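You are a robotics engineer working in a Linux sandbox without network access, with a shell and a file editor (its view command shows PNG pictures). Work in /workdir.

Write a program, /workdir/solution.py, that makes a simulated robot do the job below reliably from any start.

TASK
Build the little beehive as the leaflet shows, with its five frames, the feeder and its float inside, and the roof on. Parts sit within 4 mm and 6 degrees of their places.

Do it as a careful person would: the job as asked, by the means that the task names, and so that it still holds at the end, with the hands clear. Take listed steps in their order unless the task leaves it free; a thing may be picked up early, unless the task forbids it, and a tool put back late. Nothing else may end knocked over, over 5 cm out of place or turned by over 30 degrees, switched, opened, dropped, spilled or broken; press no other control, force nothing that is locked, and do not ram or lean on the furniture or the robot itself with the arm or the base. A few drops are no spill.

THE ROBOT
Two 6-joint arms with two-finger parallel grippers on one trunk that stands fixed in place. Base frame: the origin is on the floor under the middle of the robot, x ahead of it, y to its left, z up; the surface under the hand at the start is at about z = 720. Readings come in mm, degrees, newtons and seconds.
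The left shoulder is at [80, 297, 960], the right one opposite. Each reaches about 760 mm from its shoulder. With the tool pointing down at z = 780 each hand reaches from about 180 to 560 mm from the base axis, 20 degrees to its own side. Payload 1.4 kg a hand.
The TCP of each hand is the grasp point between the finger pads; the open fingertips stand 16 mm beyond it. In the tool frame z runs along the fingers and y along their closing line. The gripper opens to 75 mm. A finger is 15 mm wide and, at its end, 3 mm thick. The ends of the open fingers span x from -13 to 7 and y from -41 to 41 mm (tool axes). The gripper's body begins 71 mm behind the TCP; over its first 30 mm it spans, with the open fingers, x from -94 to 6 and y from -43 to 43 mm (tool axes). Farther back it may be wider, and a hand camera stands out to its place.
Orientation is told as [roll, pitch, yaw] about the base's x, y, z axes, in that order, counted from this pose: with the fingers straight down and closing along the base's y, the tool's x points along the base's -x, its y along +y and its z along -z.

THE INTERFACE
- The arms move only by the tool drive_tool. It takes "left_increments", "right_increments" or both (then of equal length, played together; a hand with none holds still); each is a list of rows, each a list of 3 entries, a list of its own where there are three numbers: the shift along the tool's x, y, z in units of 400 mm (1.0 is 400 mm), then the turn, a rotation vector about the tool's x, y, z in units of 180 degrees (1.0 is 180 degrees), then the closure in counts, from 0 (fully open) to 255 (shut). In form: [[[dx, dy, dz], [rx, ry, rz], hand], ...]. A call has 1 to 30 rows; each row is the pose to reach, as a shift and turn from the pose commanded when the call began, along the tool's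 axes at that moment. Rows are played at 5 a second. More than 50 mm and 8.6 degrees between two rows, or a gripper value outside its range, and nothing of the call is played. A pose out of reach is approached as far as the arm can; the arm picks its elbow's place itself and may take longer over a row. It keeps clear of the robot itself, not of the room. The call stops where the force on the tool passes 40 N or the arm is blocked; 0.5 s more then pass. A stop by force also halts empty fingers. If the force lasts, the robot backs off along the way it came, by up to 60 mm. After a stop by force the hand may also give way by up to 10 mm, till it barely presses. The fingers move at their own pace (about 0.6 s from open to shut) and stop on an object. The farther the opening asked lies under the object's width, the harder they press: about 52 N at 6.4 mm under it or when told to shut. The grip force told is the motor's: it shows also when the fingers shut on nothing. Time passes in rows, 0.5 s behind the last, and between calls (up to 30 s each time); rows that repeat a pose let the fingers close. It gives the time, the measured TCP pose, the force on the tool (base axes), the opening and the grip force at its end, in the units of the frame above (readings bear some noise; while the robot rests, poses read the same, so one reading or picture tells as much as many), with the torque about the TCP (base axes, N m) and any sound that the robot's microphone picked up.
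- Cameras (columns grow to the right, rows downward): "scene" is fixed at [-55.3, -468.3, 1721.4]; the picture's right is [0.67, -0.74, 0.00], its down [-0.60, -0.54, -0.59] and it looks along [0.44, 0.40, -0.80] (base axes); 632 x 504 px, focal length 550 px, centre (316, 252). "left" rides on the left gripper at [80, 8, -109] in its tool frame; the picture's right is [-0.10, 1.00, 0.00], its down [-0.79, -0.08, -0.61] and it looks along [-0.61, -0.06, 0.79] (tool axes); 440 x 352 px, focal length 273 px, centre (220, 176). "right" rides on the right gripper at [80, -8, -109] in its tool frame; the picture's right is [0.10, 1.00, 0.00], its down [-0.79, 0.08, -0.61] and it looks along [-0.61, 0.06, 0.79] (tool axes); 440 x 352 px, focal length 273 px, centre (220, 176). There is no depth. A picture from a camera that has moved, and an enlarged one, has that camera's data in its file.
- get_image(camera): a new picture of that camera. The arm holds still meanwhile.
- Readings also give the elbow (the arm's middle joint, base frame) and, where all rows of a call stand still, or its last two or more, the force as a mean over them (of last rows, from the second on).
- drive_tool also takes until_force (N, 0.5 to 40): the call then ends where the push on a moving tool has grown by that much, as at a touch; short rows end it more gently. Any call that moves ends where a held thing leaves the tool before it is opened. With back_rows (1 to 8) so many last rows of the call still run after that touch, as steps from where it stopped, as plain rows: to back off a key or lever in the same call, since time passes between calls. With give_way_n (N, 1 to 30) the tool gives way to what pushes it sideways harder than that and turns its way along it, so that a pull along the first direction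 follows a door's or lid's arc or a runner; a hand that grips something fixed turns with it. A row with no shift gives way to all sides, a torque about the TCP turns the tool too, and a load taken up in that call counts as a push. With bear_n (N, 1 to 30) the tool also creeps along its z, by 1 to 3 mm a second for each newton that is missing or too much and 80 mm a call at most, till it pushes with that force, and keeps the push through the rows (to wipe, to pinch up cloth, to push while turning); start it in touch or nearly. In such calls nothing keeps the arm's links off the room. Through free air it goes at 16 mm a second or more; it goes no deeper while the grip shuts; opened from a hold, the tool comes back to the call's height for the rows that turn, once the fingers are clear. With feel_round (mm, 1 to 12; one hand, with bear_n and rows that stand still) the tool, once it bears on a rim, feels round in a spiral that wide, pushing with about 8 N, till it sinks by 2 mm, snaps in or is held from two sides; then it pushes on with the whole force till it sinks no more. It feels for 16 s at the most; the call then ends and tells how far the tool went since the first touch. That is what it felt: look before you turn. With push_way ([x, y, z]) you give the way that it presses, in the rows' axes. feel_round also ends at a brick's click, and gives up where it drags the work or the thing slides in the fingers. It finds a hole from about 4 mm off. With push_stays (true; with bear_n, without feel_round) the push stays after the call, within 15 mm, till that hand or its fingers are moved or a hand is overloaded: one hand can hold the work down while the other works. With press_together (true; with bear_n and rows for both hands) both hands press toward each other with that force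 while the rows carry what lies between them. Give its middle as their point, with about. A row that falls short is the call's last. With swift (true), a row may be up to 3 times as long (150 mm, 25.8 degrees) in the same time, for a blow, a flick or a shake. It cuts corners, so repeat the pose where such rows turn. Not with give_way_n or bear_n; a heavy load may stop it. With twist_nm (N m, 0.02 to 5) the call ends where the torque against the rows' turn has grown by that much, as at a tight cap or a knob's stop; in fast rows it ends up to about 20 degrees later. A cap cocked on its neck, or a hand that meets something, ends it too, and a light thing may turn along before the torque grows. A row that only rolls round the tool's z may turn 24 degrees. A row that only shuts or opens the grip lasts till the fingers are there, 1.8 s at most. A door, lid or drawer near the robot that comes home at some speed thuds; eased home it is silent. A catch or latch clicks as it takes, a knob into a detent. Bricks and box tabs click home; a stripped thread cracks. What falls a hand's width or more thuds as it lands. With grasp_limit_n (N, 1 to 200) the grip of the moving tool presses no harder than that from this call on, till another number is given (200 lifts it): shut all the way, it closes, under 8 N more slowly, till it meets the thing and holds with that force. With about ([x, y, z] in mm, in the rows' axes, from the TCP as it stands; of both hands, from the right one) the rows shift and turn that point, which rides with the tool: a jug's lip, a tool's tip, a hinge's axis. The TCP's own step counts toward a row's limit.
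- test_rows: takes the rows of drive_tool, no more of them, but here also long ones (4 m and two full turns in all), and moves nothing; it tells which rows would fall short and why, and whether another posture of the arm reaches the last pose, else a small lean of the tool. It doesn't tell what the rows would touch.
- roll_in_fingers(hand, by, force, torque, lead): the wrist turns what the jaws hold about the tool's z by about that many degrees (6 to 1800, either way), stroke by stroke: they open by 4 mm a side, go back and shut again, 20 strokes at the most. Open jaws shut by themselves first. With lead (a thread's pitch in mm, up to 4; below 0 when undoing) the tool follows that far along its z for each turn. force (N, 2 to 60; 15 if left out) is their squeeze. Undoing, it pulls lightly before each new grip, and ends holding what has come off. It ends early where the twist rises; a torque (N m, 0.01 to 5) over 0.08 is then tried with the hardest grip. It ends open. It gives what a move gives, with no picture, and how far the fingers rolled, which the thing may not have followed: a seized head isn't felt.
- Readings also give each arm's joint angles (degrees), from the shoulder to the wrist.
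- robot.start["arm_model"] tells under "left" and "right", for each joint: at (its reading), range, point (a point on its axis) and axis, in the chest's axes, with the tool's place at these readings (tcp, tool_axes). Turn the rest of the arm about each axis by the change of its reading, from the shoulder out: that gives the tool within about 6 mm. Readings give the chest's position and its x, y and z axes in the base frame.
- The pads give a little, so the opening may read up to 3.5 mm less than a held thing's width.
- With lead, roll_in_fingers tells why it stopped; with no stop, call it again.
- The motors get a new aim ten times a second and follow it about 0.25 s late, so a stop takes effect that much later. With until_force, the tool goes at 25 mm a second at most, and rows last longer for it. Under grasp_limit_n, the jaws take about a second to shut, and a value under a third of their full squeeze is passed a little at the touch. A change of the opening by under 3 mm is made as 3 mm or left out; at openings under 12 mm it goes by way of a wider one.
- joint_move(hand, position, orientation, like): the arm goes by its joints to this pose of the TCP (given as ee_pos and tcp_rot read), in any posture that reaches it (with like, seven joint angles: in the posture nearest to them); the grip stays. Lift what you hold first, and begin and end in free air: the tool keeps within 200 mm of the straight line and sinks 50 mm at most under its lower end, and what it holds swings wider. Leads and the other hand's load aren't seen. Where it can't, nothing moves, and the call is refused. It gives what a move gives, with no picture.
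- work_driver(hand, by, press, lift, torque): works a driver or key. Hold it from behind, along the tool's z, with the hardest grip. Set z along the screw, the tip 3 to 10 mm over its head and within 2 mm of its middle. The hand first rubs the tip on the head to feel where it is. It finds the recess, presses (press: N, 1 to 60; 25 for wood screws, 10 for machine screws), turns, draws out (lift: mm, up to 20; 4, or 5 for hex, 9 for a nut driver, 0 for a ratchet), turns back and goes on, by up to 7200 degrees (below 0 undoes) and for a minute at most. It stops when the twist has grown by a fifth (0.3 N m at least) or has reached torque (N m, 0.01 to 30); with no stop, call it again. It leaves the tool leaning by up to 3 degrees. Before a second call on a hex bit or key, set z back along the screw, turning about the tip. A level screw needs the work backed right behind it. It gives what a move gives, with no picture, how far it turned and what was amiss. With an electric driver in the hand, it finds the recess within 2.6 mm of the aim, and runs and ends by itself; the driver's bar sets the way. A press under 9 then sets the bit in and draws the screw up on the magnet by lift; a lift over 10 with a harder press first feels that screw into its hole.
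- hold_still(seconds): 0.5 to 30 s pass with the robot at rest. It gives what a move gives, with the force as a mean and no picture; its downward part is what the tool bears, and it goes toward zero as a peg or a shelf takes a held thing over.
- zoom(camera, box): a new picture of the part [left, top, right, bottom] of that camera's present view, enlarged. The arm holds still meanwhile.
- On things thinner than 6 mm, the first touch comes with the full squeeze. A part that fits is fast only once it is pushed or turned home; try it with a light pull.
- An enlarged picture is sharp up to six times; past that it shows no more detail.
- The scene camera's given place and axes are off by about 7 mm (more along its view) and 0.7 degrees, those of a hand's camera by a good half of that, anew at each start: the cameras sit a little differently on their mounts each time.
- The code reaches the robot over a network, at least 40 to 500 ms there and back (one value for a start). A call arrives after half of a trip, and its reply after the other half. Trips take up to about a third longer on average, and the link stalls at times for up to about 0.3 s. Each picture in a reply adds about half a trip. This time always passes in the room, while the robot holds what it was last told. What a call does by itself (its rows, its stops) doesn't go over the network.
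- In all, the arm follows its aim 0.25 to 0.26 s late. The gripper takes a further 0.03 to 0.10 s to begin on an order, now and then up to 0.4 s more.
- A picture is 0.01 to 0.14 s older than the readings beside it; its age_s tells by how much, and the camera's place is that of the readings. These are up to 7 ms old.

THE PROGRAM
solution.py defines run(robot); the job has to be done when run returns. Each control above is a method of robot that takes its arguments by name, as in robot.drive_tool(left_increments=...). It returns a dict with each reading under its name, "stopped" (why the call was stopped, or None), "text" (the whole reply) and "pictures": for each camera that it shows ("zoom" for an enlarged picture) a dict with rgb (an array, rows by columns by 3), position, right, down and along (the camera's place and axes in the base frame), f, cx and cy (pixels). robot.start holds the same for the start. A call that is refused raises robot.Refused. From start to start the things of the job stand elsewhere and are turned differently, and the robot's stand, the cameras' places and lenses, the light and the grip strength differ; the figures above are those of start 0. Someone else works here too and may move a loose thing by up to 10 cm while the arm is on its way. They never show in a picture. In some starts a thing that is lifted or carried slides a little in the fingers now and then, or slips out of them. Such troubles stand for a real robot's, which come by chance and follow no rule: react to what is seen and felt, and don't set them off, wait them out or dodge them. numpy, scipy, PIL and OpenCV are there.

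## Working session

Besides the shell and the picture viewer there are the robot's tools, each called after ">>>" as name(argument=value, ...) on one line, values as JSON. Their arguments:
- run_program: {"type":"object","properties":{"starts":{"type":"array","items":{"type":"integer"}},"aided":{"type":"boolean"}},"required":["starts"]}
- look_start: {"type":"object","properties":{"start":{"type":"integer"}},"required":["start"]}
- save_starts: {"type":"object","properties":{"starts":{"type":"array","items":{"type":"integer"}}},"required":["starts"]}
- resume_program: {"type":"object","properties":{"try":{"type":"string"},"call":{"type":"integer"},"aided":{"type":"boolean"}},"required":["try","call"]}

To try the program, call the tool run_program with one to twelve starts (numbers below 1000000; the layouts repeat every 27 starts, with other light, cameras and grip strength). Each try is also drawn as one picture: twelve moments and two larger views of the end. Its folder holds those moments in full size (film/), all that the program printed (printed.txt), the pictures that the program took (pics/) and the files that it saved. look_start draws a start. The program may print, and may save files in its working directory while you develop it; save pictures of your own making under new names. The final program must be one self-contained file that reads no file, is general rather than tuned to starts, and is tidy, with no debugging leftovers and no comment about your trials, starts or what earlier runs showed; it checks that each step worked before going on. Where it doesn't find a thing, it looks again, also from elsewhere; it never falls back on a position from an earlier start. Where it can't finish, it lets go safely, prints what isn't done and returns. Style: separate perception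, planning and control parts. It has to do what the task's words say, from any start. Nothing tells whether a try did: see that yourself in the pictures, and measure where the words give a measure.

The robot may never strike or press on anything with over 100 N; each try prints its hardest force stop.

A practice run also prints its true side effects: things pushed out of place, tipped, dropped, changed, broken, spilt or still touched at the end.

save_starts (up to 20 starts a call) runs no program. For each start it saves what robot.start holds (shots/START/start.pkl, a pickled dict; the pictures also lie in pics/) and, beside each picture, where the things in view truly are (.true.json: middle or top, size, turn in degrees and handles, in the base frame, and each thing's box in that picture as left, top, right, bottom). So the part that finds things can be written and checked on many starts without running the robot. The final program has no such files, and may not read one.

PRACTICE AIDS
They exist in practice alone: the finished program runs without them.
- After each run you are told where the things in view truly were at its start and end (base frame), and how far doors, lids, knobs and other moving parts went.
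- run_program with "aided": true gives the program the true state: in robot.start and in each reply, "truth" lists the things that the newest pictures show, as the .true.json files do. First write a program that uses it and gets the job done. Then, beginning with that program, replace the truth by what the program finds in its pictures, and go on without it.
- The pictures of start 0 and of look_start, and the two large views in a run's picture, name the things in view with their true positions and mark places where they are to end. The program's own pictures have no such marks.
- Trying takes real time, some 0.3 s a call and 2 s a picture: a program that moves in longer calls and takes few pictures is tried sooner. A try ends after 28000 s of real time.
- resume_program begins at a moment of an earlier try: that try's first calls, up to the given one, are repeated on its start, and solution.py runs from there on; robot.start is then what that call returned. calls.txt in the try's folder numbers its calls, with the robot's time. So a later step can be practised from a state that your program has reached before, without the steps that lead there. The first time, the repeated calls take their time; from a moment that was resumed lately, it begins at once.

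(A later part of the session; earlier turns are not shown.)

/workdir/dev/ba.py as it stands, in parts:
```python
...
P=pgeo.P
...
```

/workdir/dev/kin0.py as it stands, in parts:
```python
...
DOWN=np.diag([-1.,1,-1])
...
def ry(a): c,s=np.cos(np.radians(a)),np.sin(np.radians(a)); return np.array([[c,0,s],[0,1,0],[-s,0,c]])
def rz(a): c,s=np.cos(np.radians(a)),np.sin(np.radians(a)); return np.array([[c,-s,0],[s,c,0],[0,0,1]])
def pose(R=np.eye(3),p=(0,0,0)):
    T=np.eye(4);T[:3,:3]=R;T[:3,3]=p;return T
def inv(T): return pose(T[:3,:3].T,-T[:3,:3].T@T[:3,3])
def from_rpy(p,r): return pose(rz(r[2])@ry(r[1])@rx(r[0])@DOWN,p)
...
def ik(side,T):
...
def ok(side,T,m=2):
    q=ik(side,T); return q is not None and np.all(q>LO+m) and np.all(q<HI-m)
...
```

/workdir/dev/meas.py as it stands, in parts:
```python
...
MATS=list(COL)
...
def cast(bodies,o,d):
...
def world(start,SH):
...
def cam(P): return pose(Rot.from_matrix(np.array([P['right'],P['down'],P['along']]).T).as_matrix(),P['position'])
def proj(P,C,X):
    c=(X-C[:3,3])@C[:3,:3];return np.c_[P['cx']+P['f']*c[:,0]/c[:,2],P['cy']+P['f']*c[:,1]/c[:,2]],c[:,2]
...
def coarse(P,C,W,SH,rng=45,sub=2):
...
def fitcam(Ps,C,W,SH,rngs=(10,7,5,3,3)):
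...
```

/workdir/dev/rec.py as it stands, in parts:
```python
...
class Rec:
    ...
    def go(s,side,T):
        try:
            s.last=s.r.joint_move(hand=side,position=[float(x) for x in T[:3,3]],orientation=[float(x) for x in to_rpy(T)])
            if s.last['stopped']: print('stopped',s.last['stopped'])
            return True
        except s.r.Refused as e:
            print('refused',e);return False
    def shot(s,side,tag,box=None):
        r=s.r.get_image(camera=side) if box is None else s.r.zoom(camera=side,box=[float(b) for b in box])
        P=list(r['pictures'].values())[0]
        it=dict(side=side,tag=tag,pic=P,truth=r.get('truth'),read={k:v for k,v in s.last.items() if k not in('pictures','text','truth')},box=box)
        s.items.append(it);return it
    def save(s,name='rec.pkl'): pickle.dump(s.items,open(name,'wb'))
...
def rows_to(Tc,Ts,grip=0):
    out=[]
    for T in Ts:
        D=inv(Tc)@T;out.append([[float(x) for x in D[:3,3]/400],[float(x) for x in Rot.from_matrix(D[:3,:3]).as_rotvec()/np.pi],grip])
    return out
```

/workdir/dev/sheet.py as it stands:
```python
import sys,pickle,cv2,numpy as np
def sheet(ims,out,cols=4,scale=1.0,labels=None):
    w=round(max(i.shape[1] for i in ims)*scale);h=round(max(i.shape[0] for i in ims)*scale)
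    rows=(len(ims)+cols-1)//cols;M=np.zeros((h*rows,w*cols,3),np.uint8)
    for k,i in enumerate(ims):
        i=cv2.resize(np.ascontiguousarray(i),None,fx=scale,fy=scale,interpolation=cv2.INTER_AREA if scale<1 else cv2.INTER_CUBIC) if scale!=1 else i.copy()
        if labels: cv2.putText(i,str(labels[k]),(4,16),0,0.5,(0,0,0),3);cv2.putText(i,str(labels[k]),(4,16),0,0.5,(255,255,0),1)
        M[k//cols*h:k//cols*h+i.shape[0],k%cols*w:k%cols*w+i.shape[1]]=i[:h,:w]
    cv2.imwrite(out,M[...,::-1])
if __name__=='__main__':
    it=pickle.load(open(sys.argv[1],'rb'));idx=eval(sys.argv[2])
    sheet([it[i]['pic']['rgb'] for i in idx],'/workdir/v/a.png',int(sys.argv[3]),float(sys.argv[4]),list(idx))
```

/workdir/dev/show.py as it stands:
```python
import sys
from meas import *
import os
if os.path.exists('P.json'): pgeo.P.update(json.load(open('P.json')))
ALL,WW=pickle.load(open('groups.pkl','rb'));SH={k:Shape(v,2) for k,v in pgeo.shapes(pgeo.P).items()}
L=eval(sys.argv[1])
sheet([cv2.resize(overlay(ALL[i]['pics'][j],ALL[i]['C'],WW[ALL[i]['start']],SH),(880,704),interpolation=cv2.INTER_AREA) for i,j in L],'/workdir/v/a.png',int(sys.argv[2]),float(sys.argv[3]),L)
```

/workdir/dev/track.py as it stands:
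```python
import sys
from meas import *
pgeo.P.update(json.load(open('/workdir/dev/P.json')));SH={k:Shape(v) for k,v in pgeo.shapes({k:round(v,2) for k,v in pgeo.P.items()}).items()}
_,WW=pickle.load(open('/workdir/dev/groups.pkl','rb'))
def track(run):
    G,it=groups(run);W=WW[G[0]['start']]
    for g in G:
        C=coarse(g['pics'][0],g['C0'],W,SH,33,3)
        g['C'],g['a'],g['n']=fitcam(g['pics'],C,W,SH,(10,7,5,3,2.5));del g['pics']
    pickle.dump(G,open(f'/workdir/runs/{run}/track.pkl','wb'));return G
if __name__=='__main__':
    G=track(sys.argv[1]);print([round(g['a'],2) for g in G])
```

View /workdir/v/a.png

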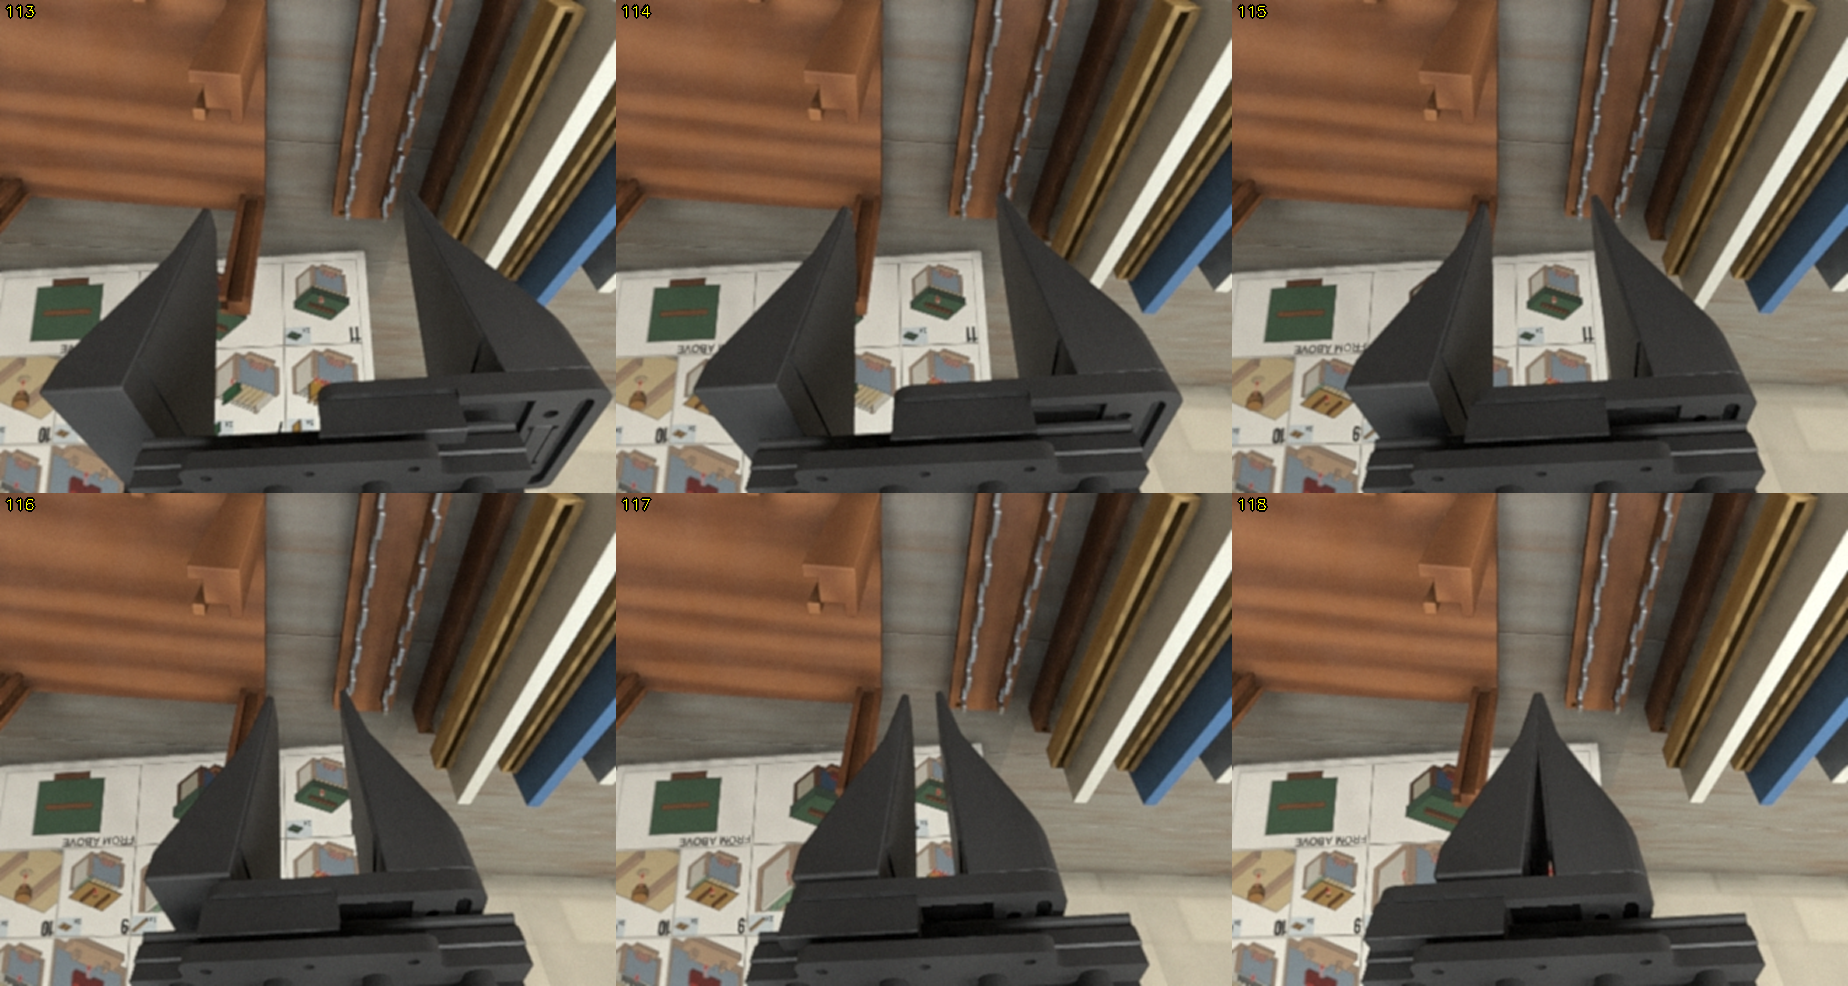

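```bash
cd /workdir
cat > solution.py <<'EOF'
import sys; sys.path.insert(0,'/workdir/dev')
from rec import *
def run(robot):
    R=Rec(robot);P=robot.start['pictures']['scene'];C=pose(np.array([P['right'],P['down'],P['along']]).T,P['position'])
    p=np.array([320,430,950.]);d=p-C[:3,3];d/=np.linalg.norm(d)
    z=np.array([0,0,-1.]);z-=d*(z@d);z/=np.linalg.norm(z)
    for name,x in (('x',d),('-x',-d),('y',np.cross(d,z)),('-y',-np.cross(d,z))):
        T=pose(np.array([x,np.cross(z,x),z]).T,p)
        if not ok('left',T): print('no',name);continue
        R.go('left',T)
        for g in (150,):
            R.last=robot.drive_tool(left_increments=rows_to(T,[T]*3,g))
            for dz,zm in ((-90,2),(-25,6)):
                c=inv(C)@T@[-10,0,dz,1];u,v=P['cx']+P['f']*c[0]/c[2],P['cy']+P['f']*c[1]/c[2]
                R.shot('scene',name,[u-316/zm,max(0,v-252/zm),u+316/zm,max(0,v-252/zm)+504/zm])
    R.save()
EOF
```

```text
(no output)
```

>>> run_program(starts=[5], aided=true)

```text
start 5: the program ran to its end; ended at 9 s after 12 calls; force stops 0; side effects: none; picture: runs/009_start5/film.png
truly, at the start (base frame, mm): hive floor middle [293.0, 14.0, 785.0], turned -86.0 degrees; hive end wall middle [375.0, 380.0, 785.0], turned -90.0 degrees; hive end wall middle [375.0, 343.0, 785.0], turned -90.0 degrees; hive front wall middle [375.0, 299.0, 785.0], turned 0.0 degrees; hive back wall middle [375.0, 246.0, 785.0], turned 0.0 degrees; notched runner middle [375.0, 203.0, 743.0], turned 0.0 degrees; notched runner middle [375.0, 170.0, 743.0], turned 0.0 degrees; comb frame middle [405.0, -172.0, 774.0], turned -90.0 degrees; comb frame middle [405.0, -212.0, 774.0], turned -90.0 degrees; comb frame middle [405.0, -252.0, 774.0],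 turned -90.0 degrees; comb frame middle [405.0, -292.0, 774.0], turned -90.0 degrees; comb frame middle [405.0, -332.0, 774.0], turned -90.0 degrees; syrup feeder middle [405.0, -372.0, 774.0], turned -90.0 degrees; entrance block middle [193.0, 360.0, 735.0], turned -31.0 degrees; crown board middle [442.0, 559.0, 734.0], turned -117.0 degrees; feed hole cork middle [489.0, -77.0, 732.0], turned -171.0 degrees
truly, at the end (base frame, mm): hive floor middle [293.0, 14.0, 785.0], turned -86.0 degrees; hive end wall middle [375.0, 380.0, 785.0], turned -90.0 degrees; hive end wall middle [375.0, 343.0, 785.0], turned -90.0 degrees; hive front wall middle [375.0, 299.0, 785.0], turned 0.0 degrees; hive back wall middle [375.0, 246.0, 785.0], turned 0.0 degrees; notched runner middle [375.0, 203.0, 743.0], turned 0.0 degrees; notched runner middle [375.0, 170.0, 743.0], turned 0.0 degrees; comb frame middle [405.0, -172.0, 774.0], turned -90.0 degrees; comb frame middle [405.0, -212.0, 774.0], turned -90.0 degrees; comb frame middle [405.0, -252.0, 774.0], turned -90.0 degrees; comb frame middle [405.0, -292.0, 774.0], turned -90.0 degrees; comb frame middle [405.0, -332.0, 774.0], turned -90.0 degrees; syrup feeder middle [405.0, -372.0, 774.0], turned -90.0 degrees; entrance block middle [193.0, 360.0, 735.0], turned -31.0 degrees; crown board middle [442.0, 559.0, 734.0], turned -117.0 degrees; feed hole cork middle [489.0, -77.0, 732.0], turned -171.0 degrees
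no y
```

```bash
cd /workdir/dev; cat > fing.py <<'EOF'
from meas import *
it=pickle.load(open('/workdir/runs/009_start5/rec.pkl','rb'));ims=[]
for x in it:
    P=x['pic'];T=from_rpy(x['read']['left_ee_pos'],x['read']['left_tcp_rot']);dist=np.linalg.norm(T[:3,3]-P['position']);s=P['f']/dist
    im=(np.clip((P['rgb']/255.)**.6*255,0,255)).astype(np.uint8);st=10 if s>3 else 50
    for k in range(0,200):
        cv2.line(im,(int(k*st*s),0),(int(k*st*s),504),(0,160,255),1);cv2.line(im,(0,int(k*st*s)),(632,int(k*st*s)),(0,160,255),1)
    ims.append(im);print(x['tag'],s,x['read']['left_grip_width'])
sheet(ims,'/workdir/v/a.png',3,1)
EOF
python3 fing.py
```

```text
x 1.7083826577111272 30.8
x 5.125271348785704 30.8
-x 1.7104062564603568 30.8
-x 5.131342291173261 30.8
-y 1.709135652802576 30.8
-y 5.124321207608273 30.8
```

View /workdir/v/a.png

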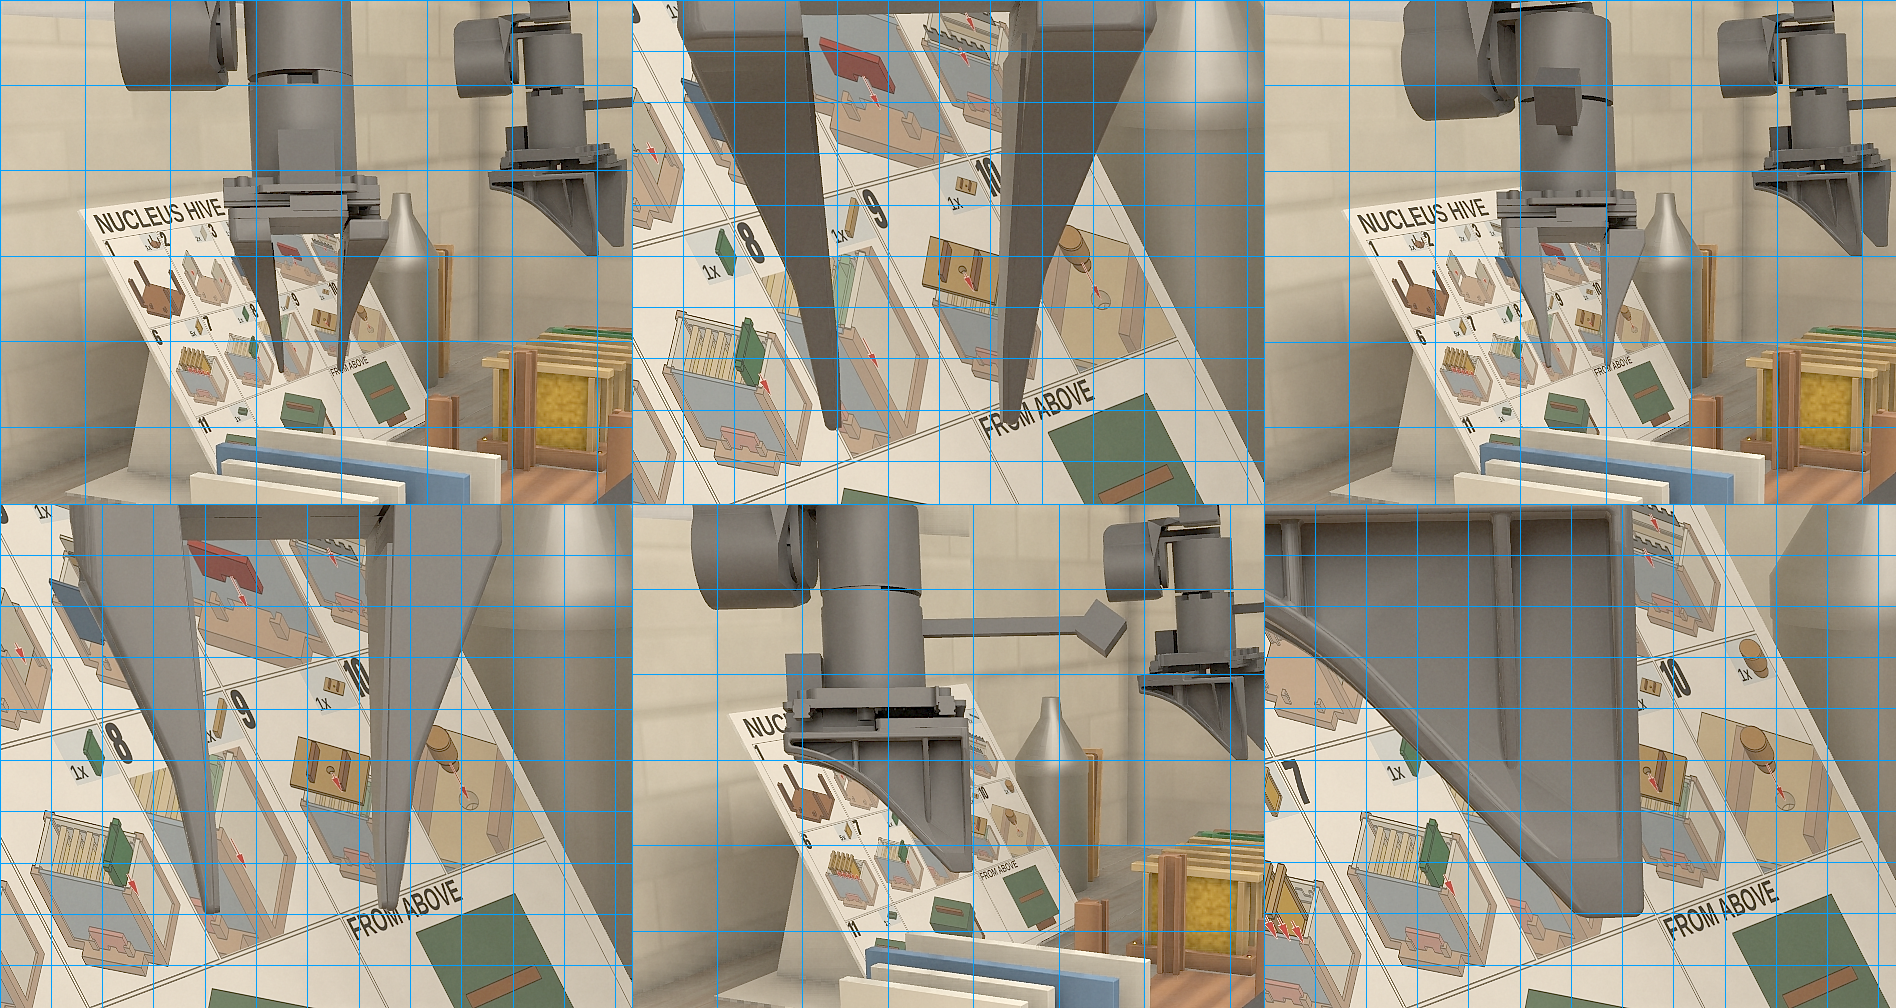

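```bash
cd /workdir
cd dev; python3 - <<'EOF'
from kin0 import *
for yaw in (0,45,90):
  print('tool yaw vs radial',yaw)
  for z in (735,810,850,900,940,970,1000):
    s=''
    for a in (-20,-10,0,10,20,30,40,50):
        rs=[r for r in range(60,800,5) if ok('left',pose(rz(yaw)@ry(-a)@DOWN,(60+r,300,z)),2) and ik('left',pose(rz(yaw)@ry(-a)@DOWN,(60+r,300,z)))[2]>25]
        s+=f' {a}:{rs[0]}-{rs[-1]}' if rs else f' {a}:none'
    print(z,s)
EOF
```

```text
tool yaw vs radial 0
735  -20:60-405 -10:60-445 0:70-485 10:115-530 20:155-570 30:200-615 40:235-650 50:265-685
810  -20:60-385 -10:60-435 0:60-480 10:60-520 20:85-565 30:155-605 40:215-650 50:265-685
850  -20:60-360 -10:60-420 0:60-470 10:60-510 20:60-555 30:70-600 40:120-640 50:230-680
900  -20:60-320 -10:60-385 0:60-445 10:60-495 20:60-540 30:60-585 40:95-630 50:140-670
940  -20:60-260 -10:60-345 0:60-415 10:60-480 20:60-520 30:60-570 40:75-615 50:120-660
970  -20:none -10:80-295 0:65-385 10:60-455 20:60-505 30:60-555 40:75-600 50:100-645
1000  -20:none -10:none 0:110-335 10:85-425 20:70-490 30:60-535 40:75-585 50:100-635
tool yaw vs radial 45
735  -20:60-435 -10:60-470 0:80-500 10:115-530 20:140-560 30:165-590 40:180-615 50:185-640
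810  -20:60-420 -10:60-460 0:60-490 10:60-520 20:60-550 30:75-580 40:80-610 50:110-640
850  -20:60-400 -10:60-445 0:60-480 10:60-510 20:60-545 30:60-575 40:80-605 50:110-635
900  -20:60-365 -10:60-415 0:60-460 10:60-495 20:60-525 30:65-560 40:85-590 50:110-620
940  -20:60-315 -10:60-375 0:60-430 10:60-475 20:60-510 30:80-540 40:100-575 50:120-610
970  -20:115-240 -10:85-330 0:70-395 10:65-450 20:75-495 30:90-525 40:115-560 50:135-595
1000  -20:none -10:190-230 0:120-350 10:100-415 20:95-470 30:110-510 40:125-545 50:145-580
tool yaw vs radial 90
735  -20:60-515 -10:80-525 0:105-530 10:115-530 20:110-530 30:110-525 40:200-520 50:320-505
810  -20:60-515 -10:60-520 0:60-520 10:60-520 20:60-520 30:110-520 40:200-510 50:320-495
850  -20:60-505 -10:60-510 0:60-515 10:60-515 20:60-510 30:110-505 40:200-495 50:320-475
900  -20:60-485 -10:60-485 0:60-490 10:60-490 20:60-485 30:110-480 40:200-465 50:320-440
940  -20:60-455 -10:60-460 0:60-460 10:70-460 20:95-455 30:120-445 40:200-425 50:320-375
970  -20:110-420 -10:100-425 0:100-425 10:105-425 20:130-415 30:160-400 40:210-370 50:none
1000  -20:175-370 -10:155-375 0:150-380 10:160-375 20:185-360 30:245-320 40:none 50:none
```

```bash
cd /workdir/dev; cat > colstat.py <<'EOF'
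from track import *
np.set_printoptions(precision=2,suppress=True,linewidth=170)
out=[]
for st in range(14):
    d=pickle.load(open(f'/workdir/shots/{st}/start.pkl','rb'));W=world(st,SH)
    for side,P in d['pictures'].items():
        C0=cam(P);im=P['rgb'].astype(int)
        C=coarse(P,C0,W,SH,33 if side!='scene' else 15,3);C,a,n=fitcam([P],C,W,SH,(8,5,3,2.5))
        if a<.6 or n<500: continue
        h,w=im.shape[:2];u,v=np.meshgrid(np.arange(w)+.5,np.arange(h)+.5);dd=np.stack([(u-P['cx'])/P['f'],(v-P['cy'])/P['f'],np.ones_like(u)],-1).reshape(-1,3)@C[:3,:3].T
        t,m=cast([(SH[s],T) for s,T in W.values()],C[:3,3],dd);X=(C[:3,3]+t[:,None]*dd).reshape(h,w,3);m=m.reshape(h,w).copy()
        x0,y0=W['run0'][1][:2,3];m[(m==0)&((np.abs(X[...,0]-x0+20)>200)|(np.abs(X[...,1]-y0+100)>550))]=-1
        top=np.abs(cv2.Laplacian(X[...,2].astype(np.float32),-1))+np.abs(cv2.Sobel(X[...,2].astype(np.float32),-1,0,1))+np.abs(cv2.Sobel(X[...,2].astype(np.float32),-1,1,0))<.01
        grey=(im.max(2)-im.min(2)<14)&(im.max(2)<100)
        L=np.log(im+12.);F=np.stack([L[...,0]-L[...,1],L[...,2]-L[...,1],L.mean(2)],-1);rec={}
        for k,name in enumerate(MATS):
            for tp in (1,0):
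                mk=(cv2.erode(((m==k)&(top==tp)).astype(np.uint8),np.ones((3,3)))>0)&~grey
                if mk.sum()>25: rec[name,tp]=F[mk]
        out.append((st,side,rec))
pickle.dump(out,open('col.pkl','wb'))
EOF
python3 colstat.py; python3 - <<'EOF'
import pickle,numpy as np
np.set_printoptions(precision=2,suppress=True,linewidth=170)
out=pickle.load(open('/workdir/dev/col.pkl','rb'));A={}
print(len(out),np.array([np.median(r['table',1],0) for _,_,r in out]).T)
for st,side,r in out:
    t=np.median(r['table',1],0)
    for k,v in r.items():
        m=np.median(v,0);A.setdefault(k,[]).append(np.r_[m-t,1.48*np.median(np.abs(v-m),0)])
for k,v in sorted(A.items()):
    v=np.array(v);m=np.median(v,0);print(k,len(v),'mean',m[:3],'between',1.48*np.median(np.abs(v-m),0)[:3],'within',m[3:],'range',np.percentile(v[:,:2],[8,92],axis=0).T.ravel())
EOF
```

```text
41 [[ 0.03  0.04  0.03  0.05  0.07  0.07  0.01  0.04  0.03  0.1   0.13  0.09  0.08  0.06  0.1   0.05  0.1   0.05  0.08  0.05  0.09  0.11  0.1   0.06  0.06  0.07  0.06
   0.05  0.1   0.04  0.03  0.09  0.12  0.03  0.03  0.08  0.02  0.04  0.11  0.1   0.1 ]
 [-0.07 -0.13 -0.08 -0.07 -0.07 -0.1  -0.06 -0.12 -0.08 -0.14 -0.16 -0.13 -0.13 -0.1  -0.17 -0.14 -0.16 -0.09 -0.12 -0.09 -0.13 -0.13 -0.11 -0.17 -0.14 -0.15 -0.1
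  -0.09 -0.12 -0.11 -0.12 -0.14 -0.14 -0.09 -0.08 -0.12 -0.1  -0.08 -0.14 -0.12 -0.13]
 [ 5.12  5.2   5.26  4.99  5.13  4.87  5.05  5.17  4.97  4.96  5.13  5.04  4.95  5.27  5.03  4.89  5.05  4.8   5.07  4.91  4.91  4.96  4.96  4.76  5.21  4.92  5.07
   5.05  5.16  4.86  4.99  4.83  5.12  5.21  5.24  4.69  4.88  5.08  4.99  4.77  4.96]]
('blue', 0) 27 mean [-0.28  0.3  -0.67] between [0.04 0.04 0.14] within [0.04 0.03 0.17] range [-0.32 -0.07  0.16  0.33]
('blue', 1) 11 mean [-0.35  0.34 -0.19] between [0.02 0.02 0.06] within [0.02 0.01 0.05] range [-0.36 -0.26  0.26  0.36]
('comb', 0) 31 mean [ 0.33 -0.84 -1.4 ] between [0.08 0.12 0.32] within [0.04 0.15 0.17] range [ 0.25  0.38 -1.06 -0.7 ]
('felt', 0) 4 mean [-0.25 -0.11 -0.56] between [0.02 0.02 0.04] within [0.02 0.02 0.1 ] range [-0.26 -0.2  -0.14 -0.09]
('felt', 1) 3 mean [-0.26 -0.11 -0.41] between [0.01 0.01 0.24] within [0.02 0.02 0.09] range [-0.26 -0.25 -0.12 -0.09]
('green', 0) 28 mean [-0.49 -0.38 -1.04] between [0.07 0.04 0.16] within [0.1  0.05 0.25] range [-0.58 -0.27 -0.43 -0.26]
('green', 1) 5 mean [-0.63 -0.36 -0.26] between [0.04 0.03 0.01] within [0.02 0.01 0.02] range [-0.65 -0.6  -0.38 -0.34]
('pine', 0) 35 mean [ 0.19 -0.39 -0.54] between [0.01 0.03 0.15] within [0.05 0.11 0.38] range [ 0.16  0.2  -0.43 -0.32]
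('pine', 1) 24 mean [ 0.15 -0.35  0.07] between [0.01 0.02 0.08] within [0.02 0.03 0.06] range [ 0.1   0.16 -0.37 -0.31]
('ply', 0) 9 mean [ 0.15 -0.31 -0.18] between [0.03 0.05 0.23] within [0.02 0.03 0.11] range [ 0.1   0.19 -0.4  -0.25]
('ply', 1) 24 mean [ 0.15 -0.34  0.04] between [0.01 0.01 0.05] within [0.02 0.04 0.1 ] range [ 0.14  0.16 -0.36 -0.31]
('red', 0) 18 mean [ 0.75 -0.09 -0.65] between [0.04 0.03 0.16] within [0.07 0.03 0.09] range [ 0.7   0.79 -0.12 -0.06]
('red', 1) 8 mean [ 0.74 -0.05 -0.25] between [0.01 0.01 0.08] within [0.02 0.01 0.02] range [ 0.68  0.75 -0.06 -0.04]
('steel', 0) 25 mean [ 0.18 -0.1  -0.89] between [0.04 0.06 0.09] within [0.07 0.08 0.16] range [ 0.06  0.23 -0.17  0.01]
('table', 1) 41 mean [0. 0. 0.] between [0. 0. 0.] within [0.02 0.02 0.14] range [0. 0. 0. 0.]
('white', 0) 28 mean [ 0.   -0.02 -0.22] between [0.01 0.02 0.18] within [0.02 0.02 0.24] range [-0.01  0.03 -0.07 -0.  ]
('white', 1) 13 mean [-0.04  0.03  0.33] between [0.01 0.03 0.05] within [0.01 0.01 0.02] range [-0.07 -0.03  0.01  0.08]
('wood', 0) 41 mean [ 0.34 -0.28 -0.72] between [0.02 0.03 0.1 ] within [0.04 0.06 0.25] range [ 0.31  0.35 -0.3  -0.25]
('wood', 1) 41 mean [ 0.31 -0.23 -0.35] between [0.01 0.02 0.09] within [0.02 0.03 0.13] range [ 0.29  0.32 -0.25 -0.19]
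```

```bash
cd /workdir/dev; cat > room.py <<'EOF'
from track import *
ims=[]
def ortho(P,C,z,x0,x1,y0,y1,s,grid=100,org=(0,0)):
    yy,xx=np.meshgrid(np.arange(y1,y0,-s),np.arange(x1,x0,-s));X=np.stack([xx+org[0],yy+org[1],np.full(xx.shape,z)],-1).reshape(-1,3)
    uv,_=proj(P,C,X);uv=(uv-.5).reshape(*xx.shape,2).astype(np.float32);im=cv2.remap(P['rgb'],uv[...,0],uv[...,1],cv2.INTER_LINEAR)
    for y in range(int(np.ceil(y0/grid))*grid,y1,grid): cv2.line(im,(int((y1-y)/s),0),(int((y1-y)/s),9999),(0,200,255),1);cv2.putText(im,str(y),(int((y1-y)/s),30),0,.35,(255,255,0))
    for x in range(int(np.ceil(x0/grid))*grid,x1,grid): cv2.line(im,(0,int((x1-x)/s)),(9999,int((x1-x)/s)),(0,200,255),1);cv2.putText(im,str(x),(0,int((x1-x)/s)),0,.35,(255,255,0))
    return im
if __name__=='__main__':
  for st,z in ((6,720),(12,720),(11,893),(7,893)):
    P=pickle.load(open(f'/workdir/shots/{st}/start.pkl','rb'))['pictures']['scene'];W=world(st,SH)
    C=coarse(P,cam(P),W,SH,15,3);C,a,n=fitcam([P],C,W,SH,(8,5,3,2.5))
    ims.append(ortho(P,C,z,-450,600,-1150,850,2.2,org=W['run0'][1][:2,3]) if z==720 else ortho(P,C,z,-250,275,-500,500,1.1,50))
  sheet(ims,'/workdir/v/a.png',2,1)
EOF
python3 room.py
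```

```text
(no output)
```

View /workdir/v/a.png

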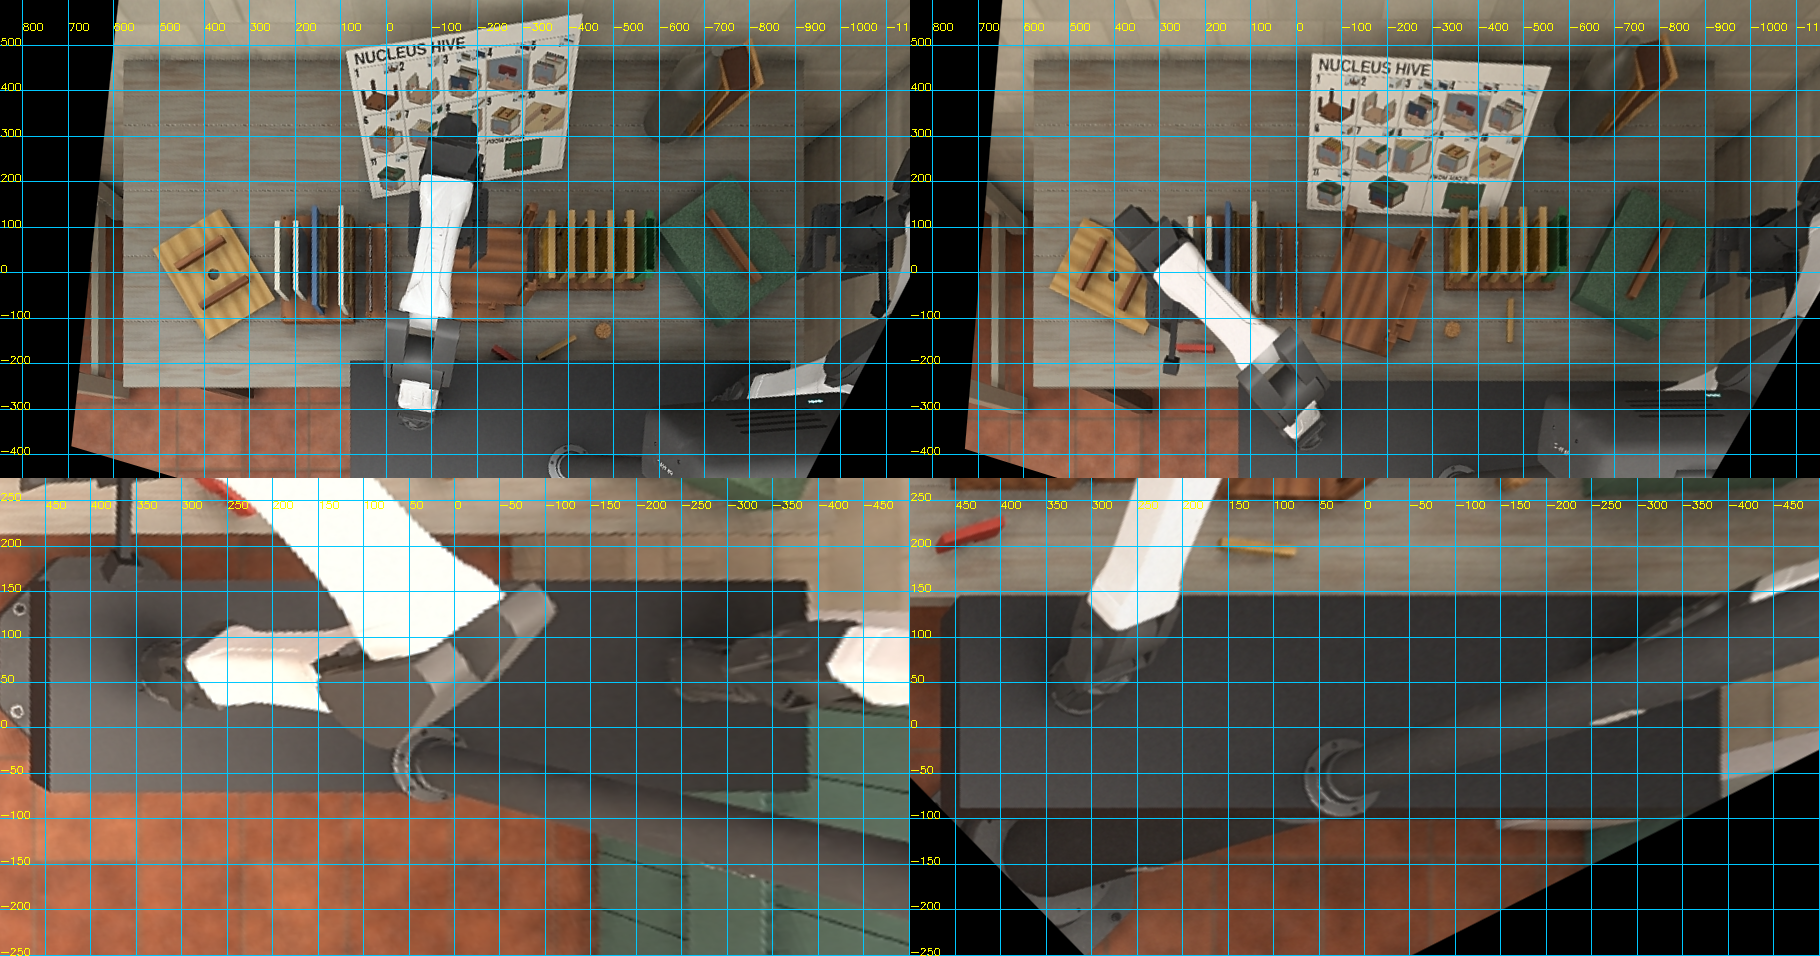

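```bash
cd /workdir; ls; ls dev; wc -l dev/*.py
```

```text
dev
pics
runs
shots
solution.py
start0
tools_montage.py
v
P.json
__pycache__
ba.py
col.pkl
colstat.py
fing.py
groups.pkl
k2.py
k3.py
kfit.py
kin0.py
meas.py
pgeo.py
rec.py
room.py
sheet.py
show.py
track.py
   54 dev/ba.py
   21 dev/colstat.py
    9 dev/fing.py
    8 dev/k2.py
   47 dev/k3.py
   16 dev/kfit.py
   50 dev/kin0.py
  143 dev/meas.py
   39 dev/pgeo.py
   45 dev/rec.py
   14 dev/room.py
   12 dev/sheet.py
    7 dev/show.py
   12 dev/track.py
  477 total
```

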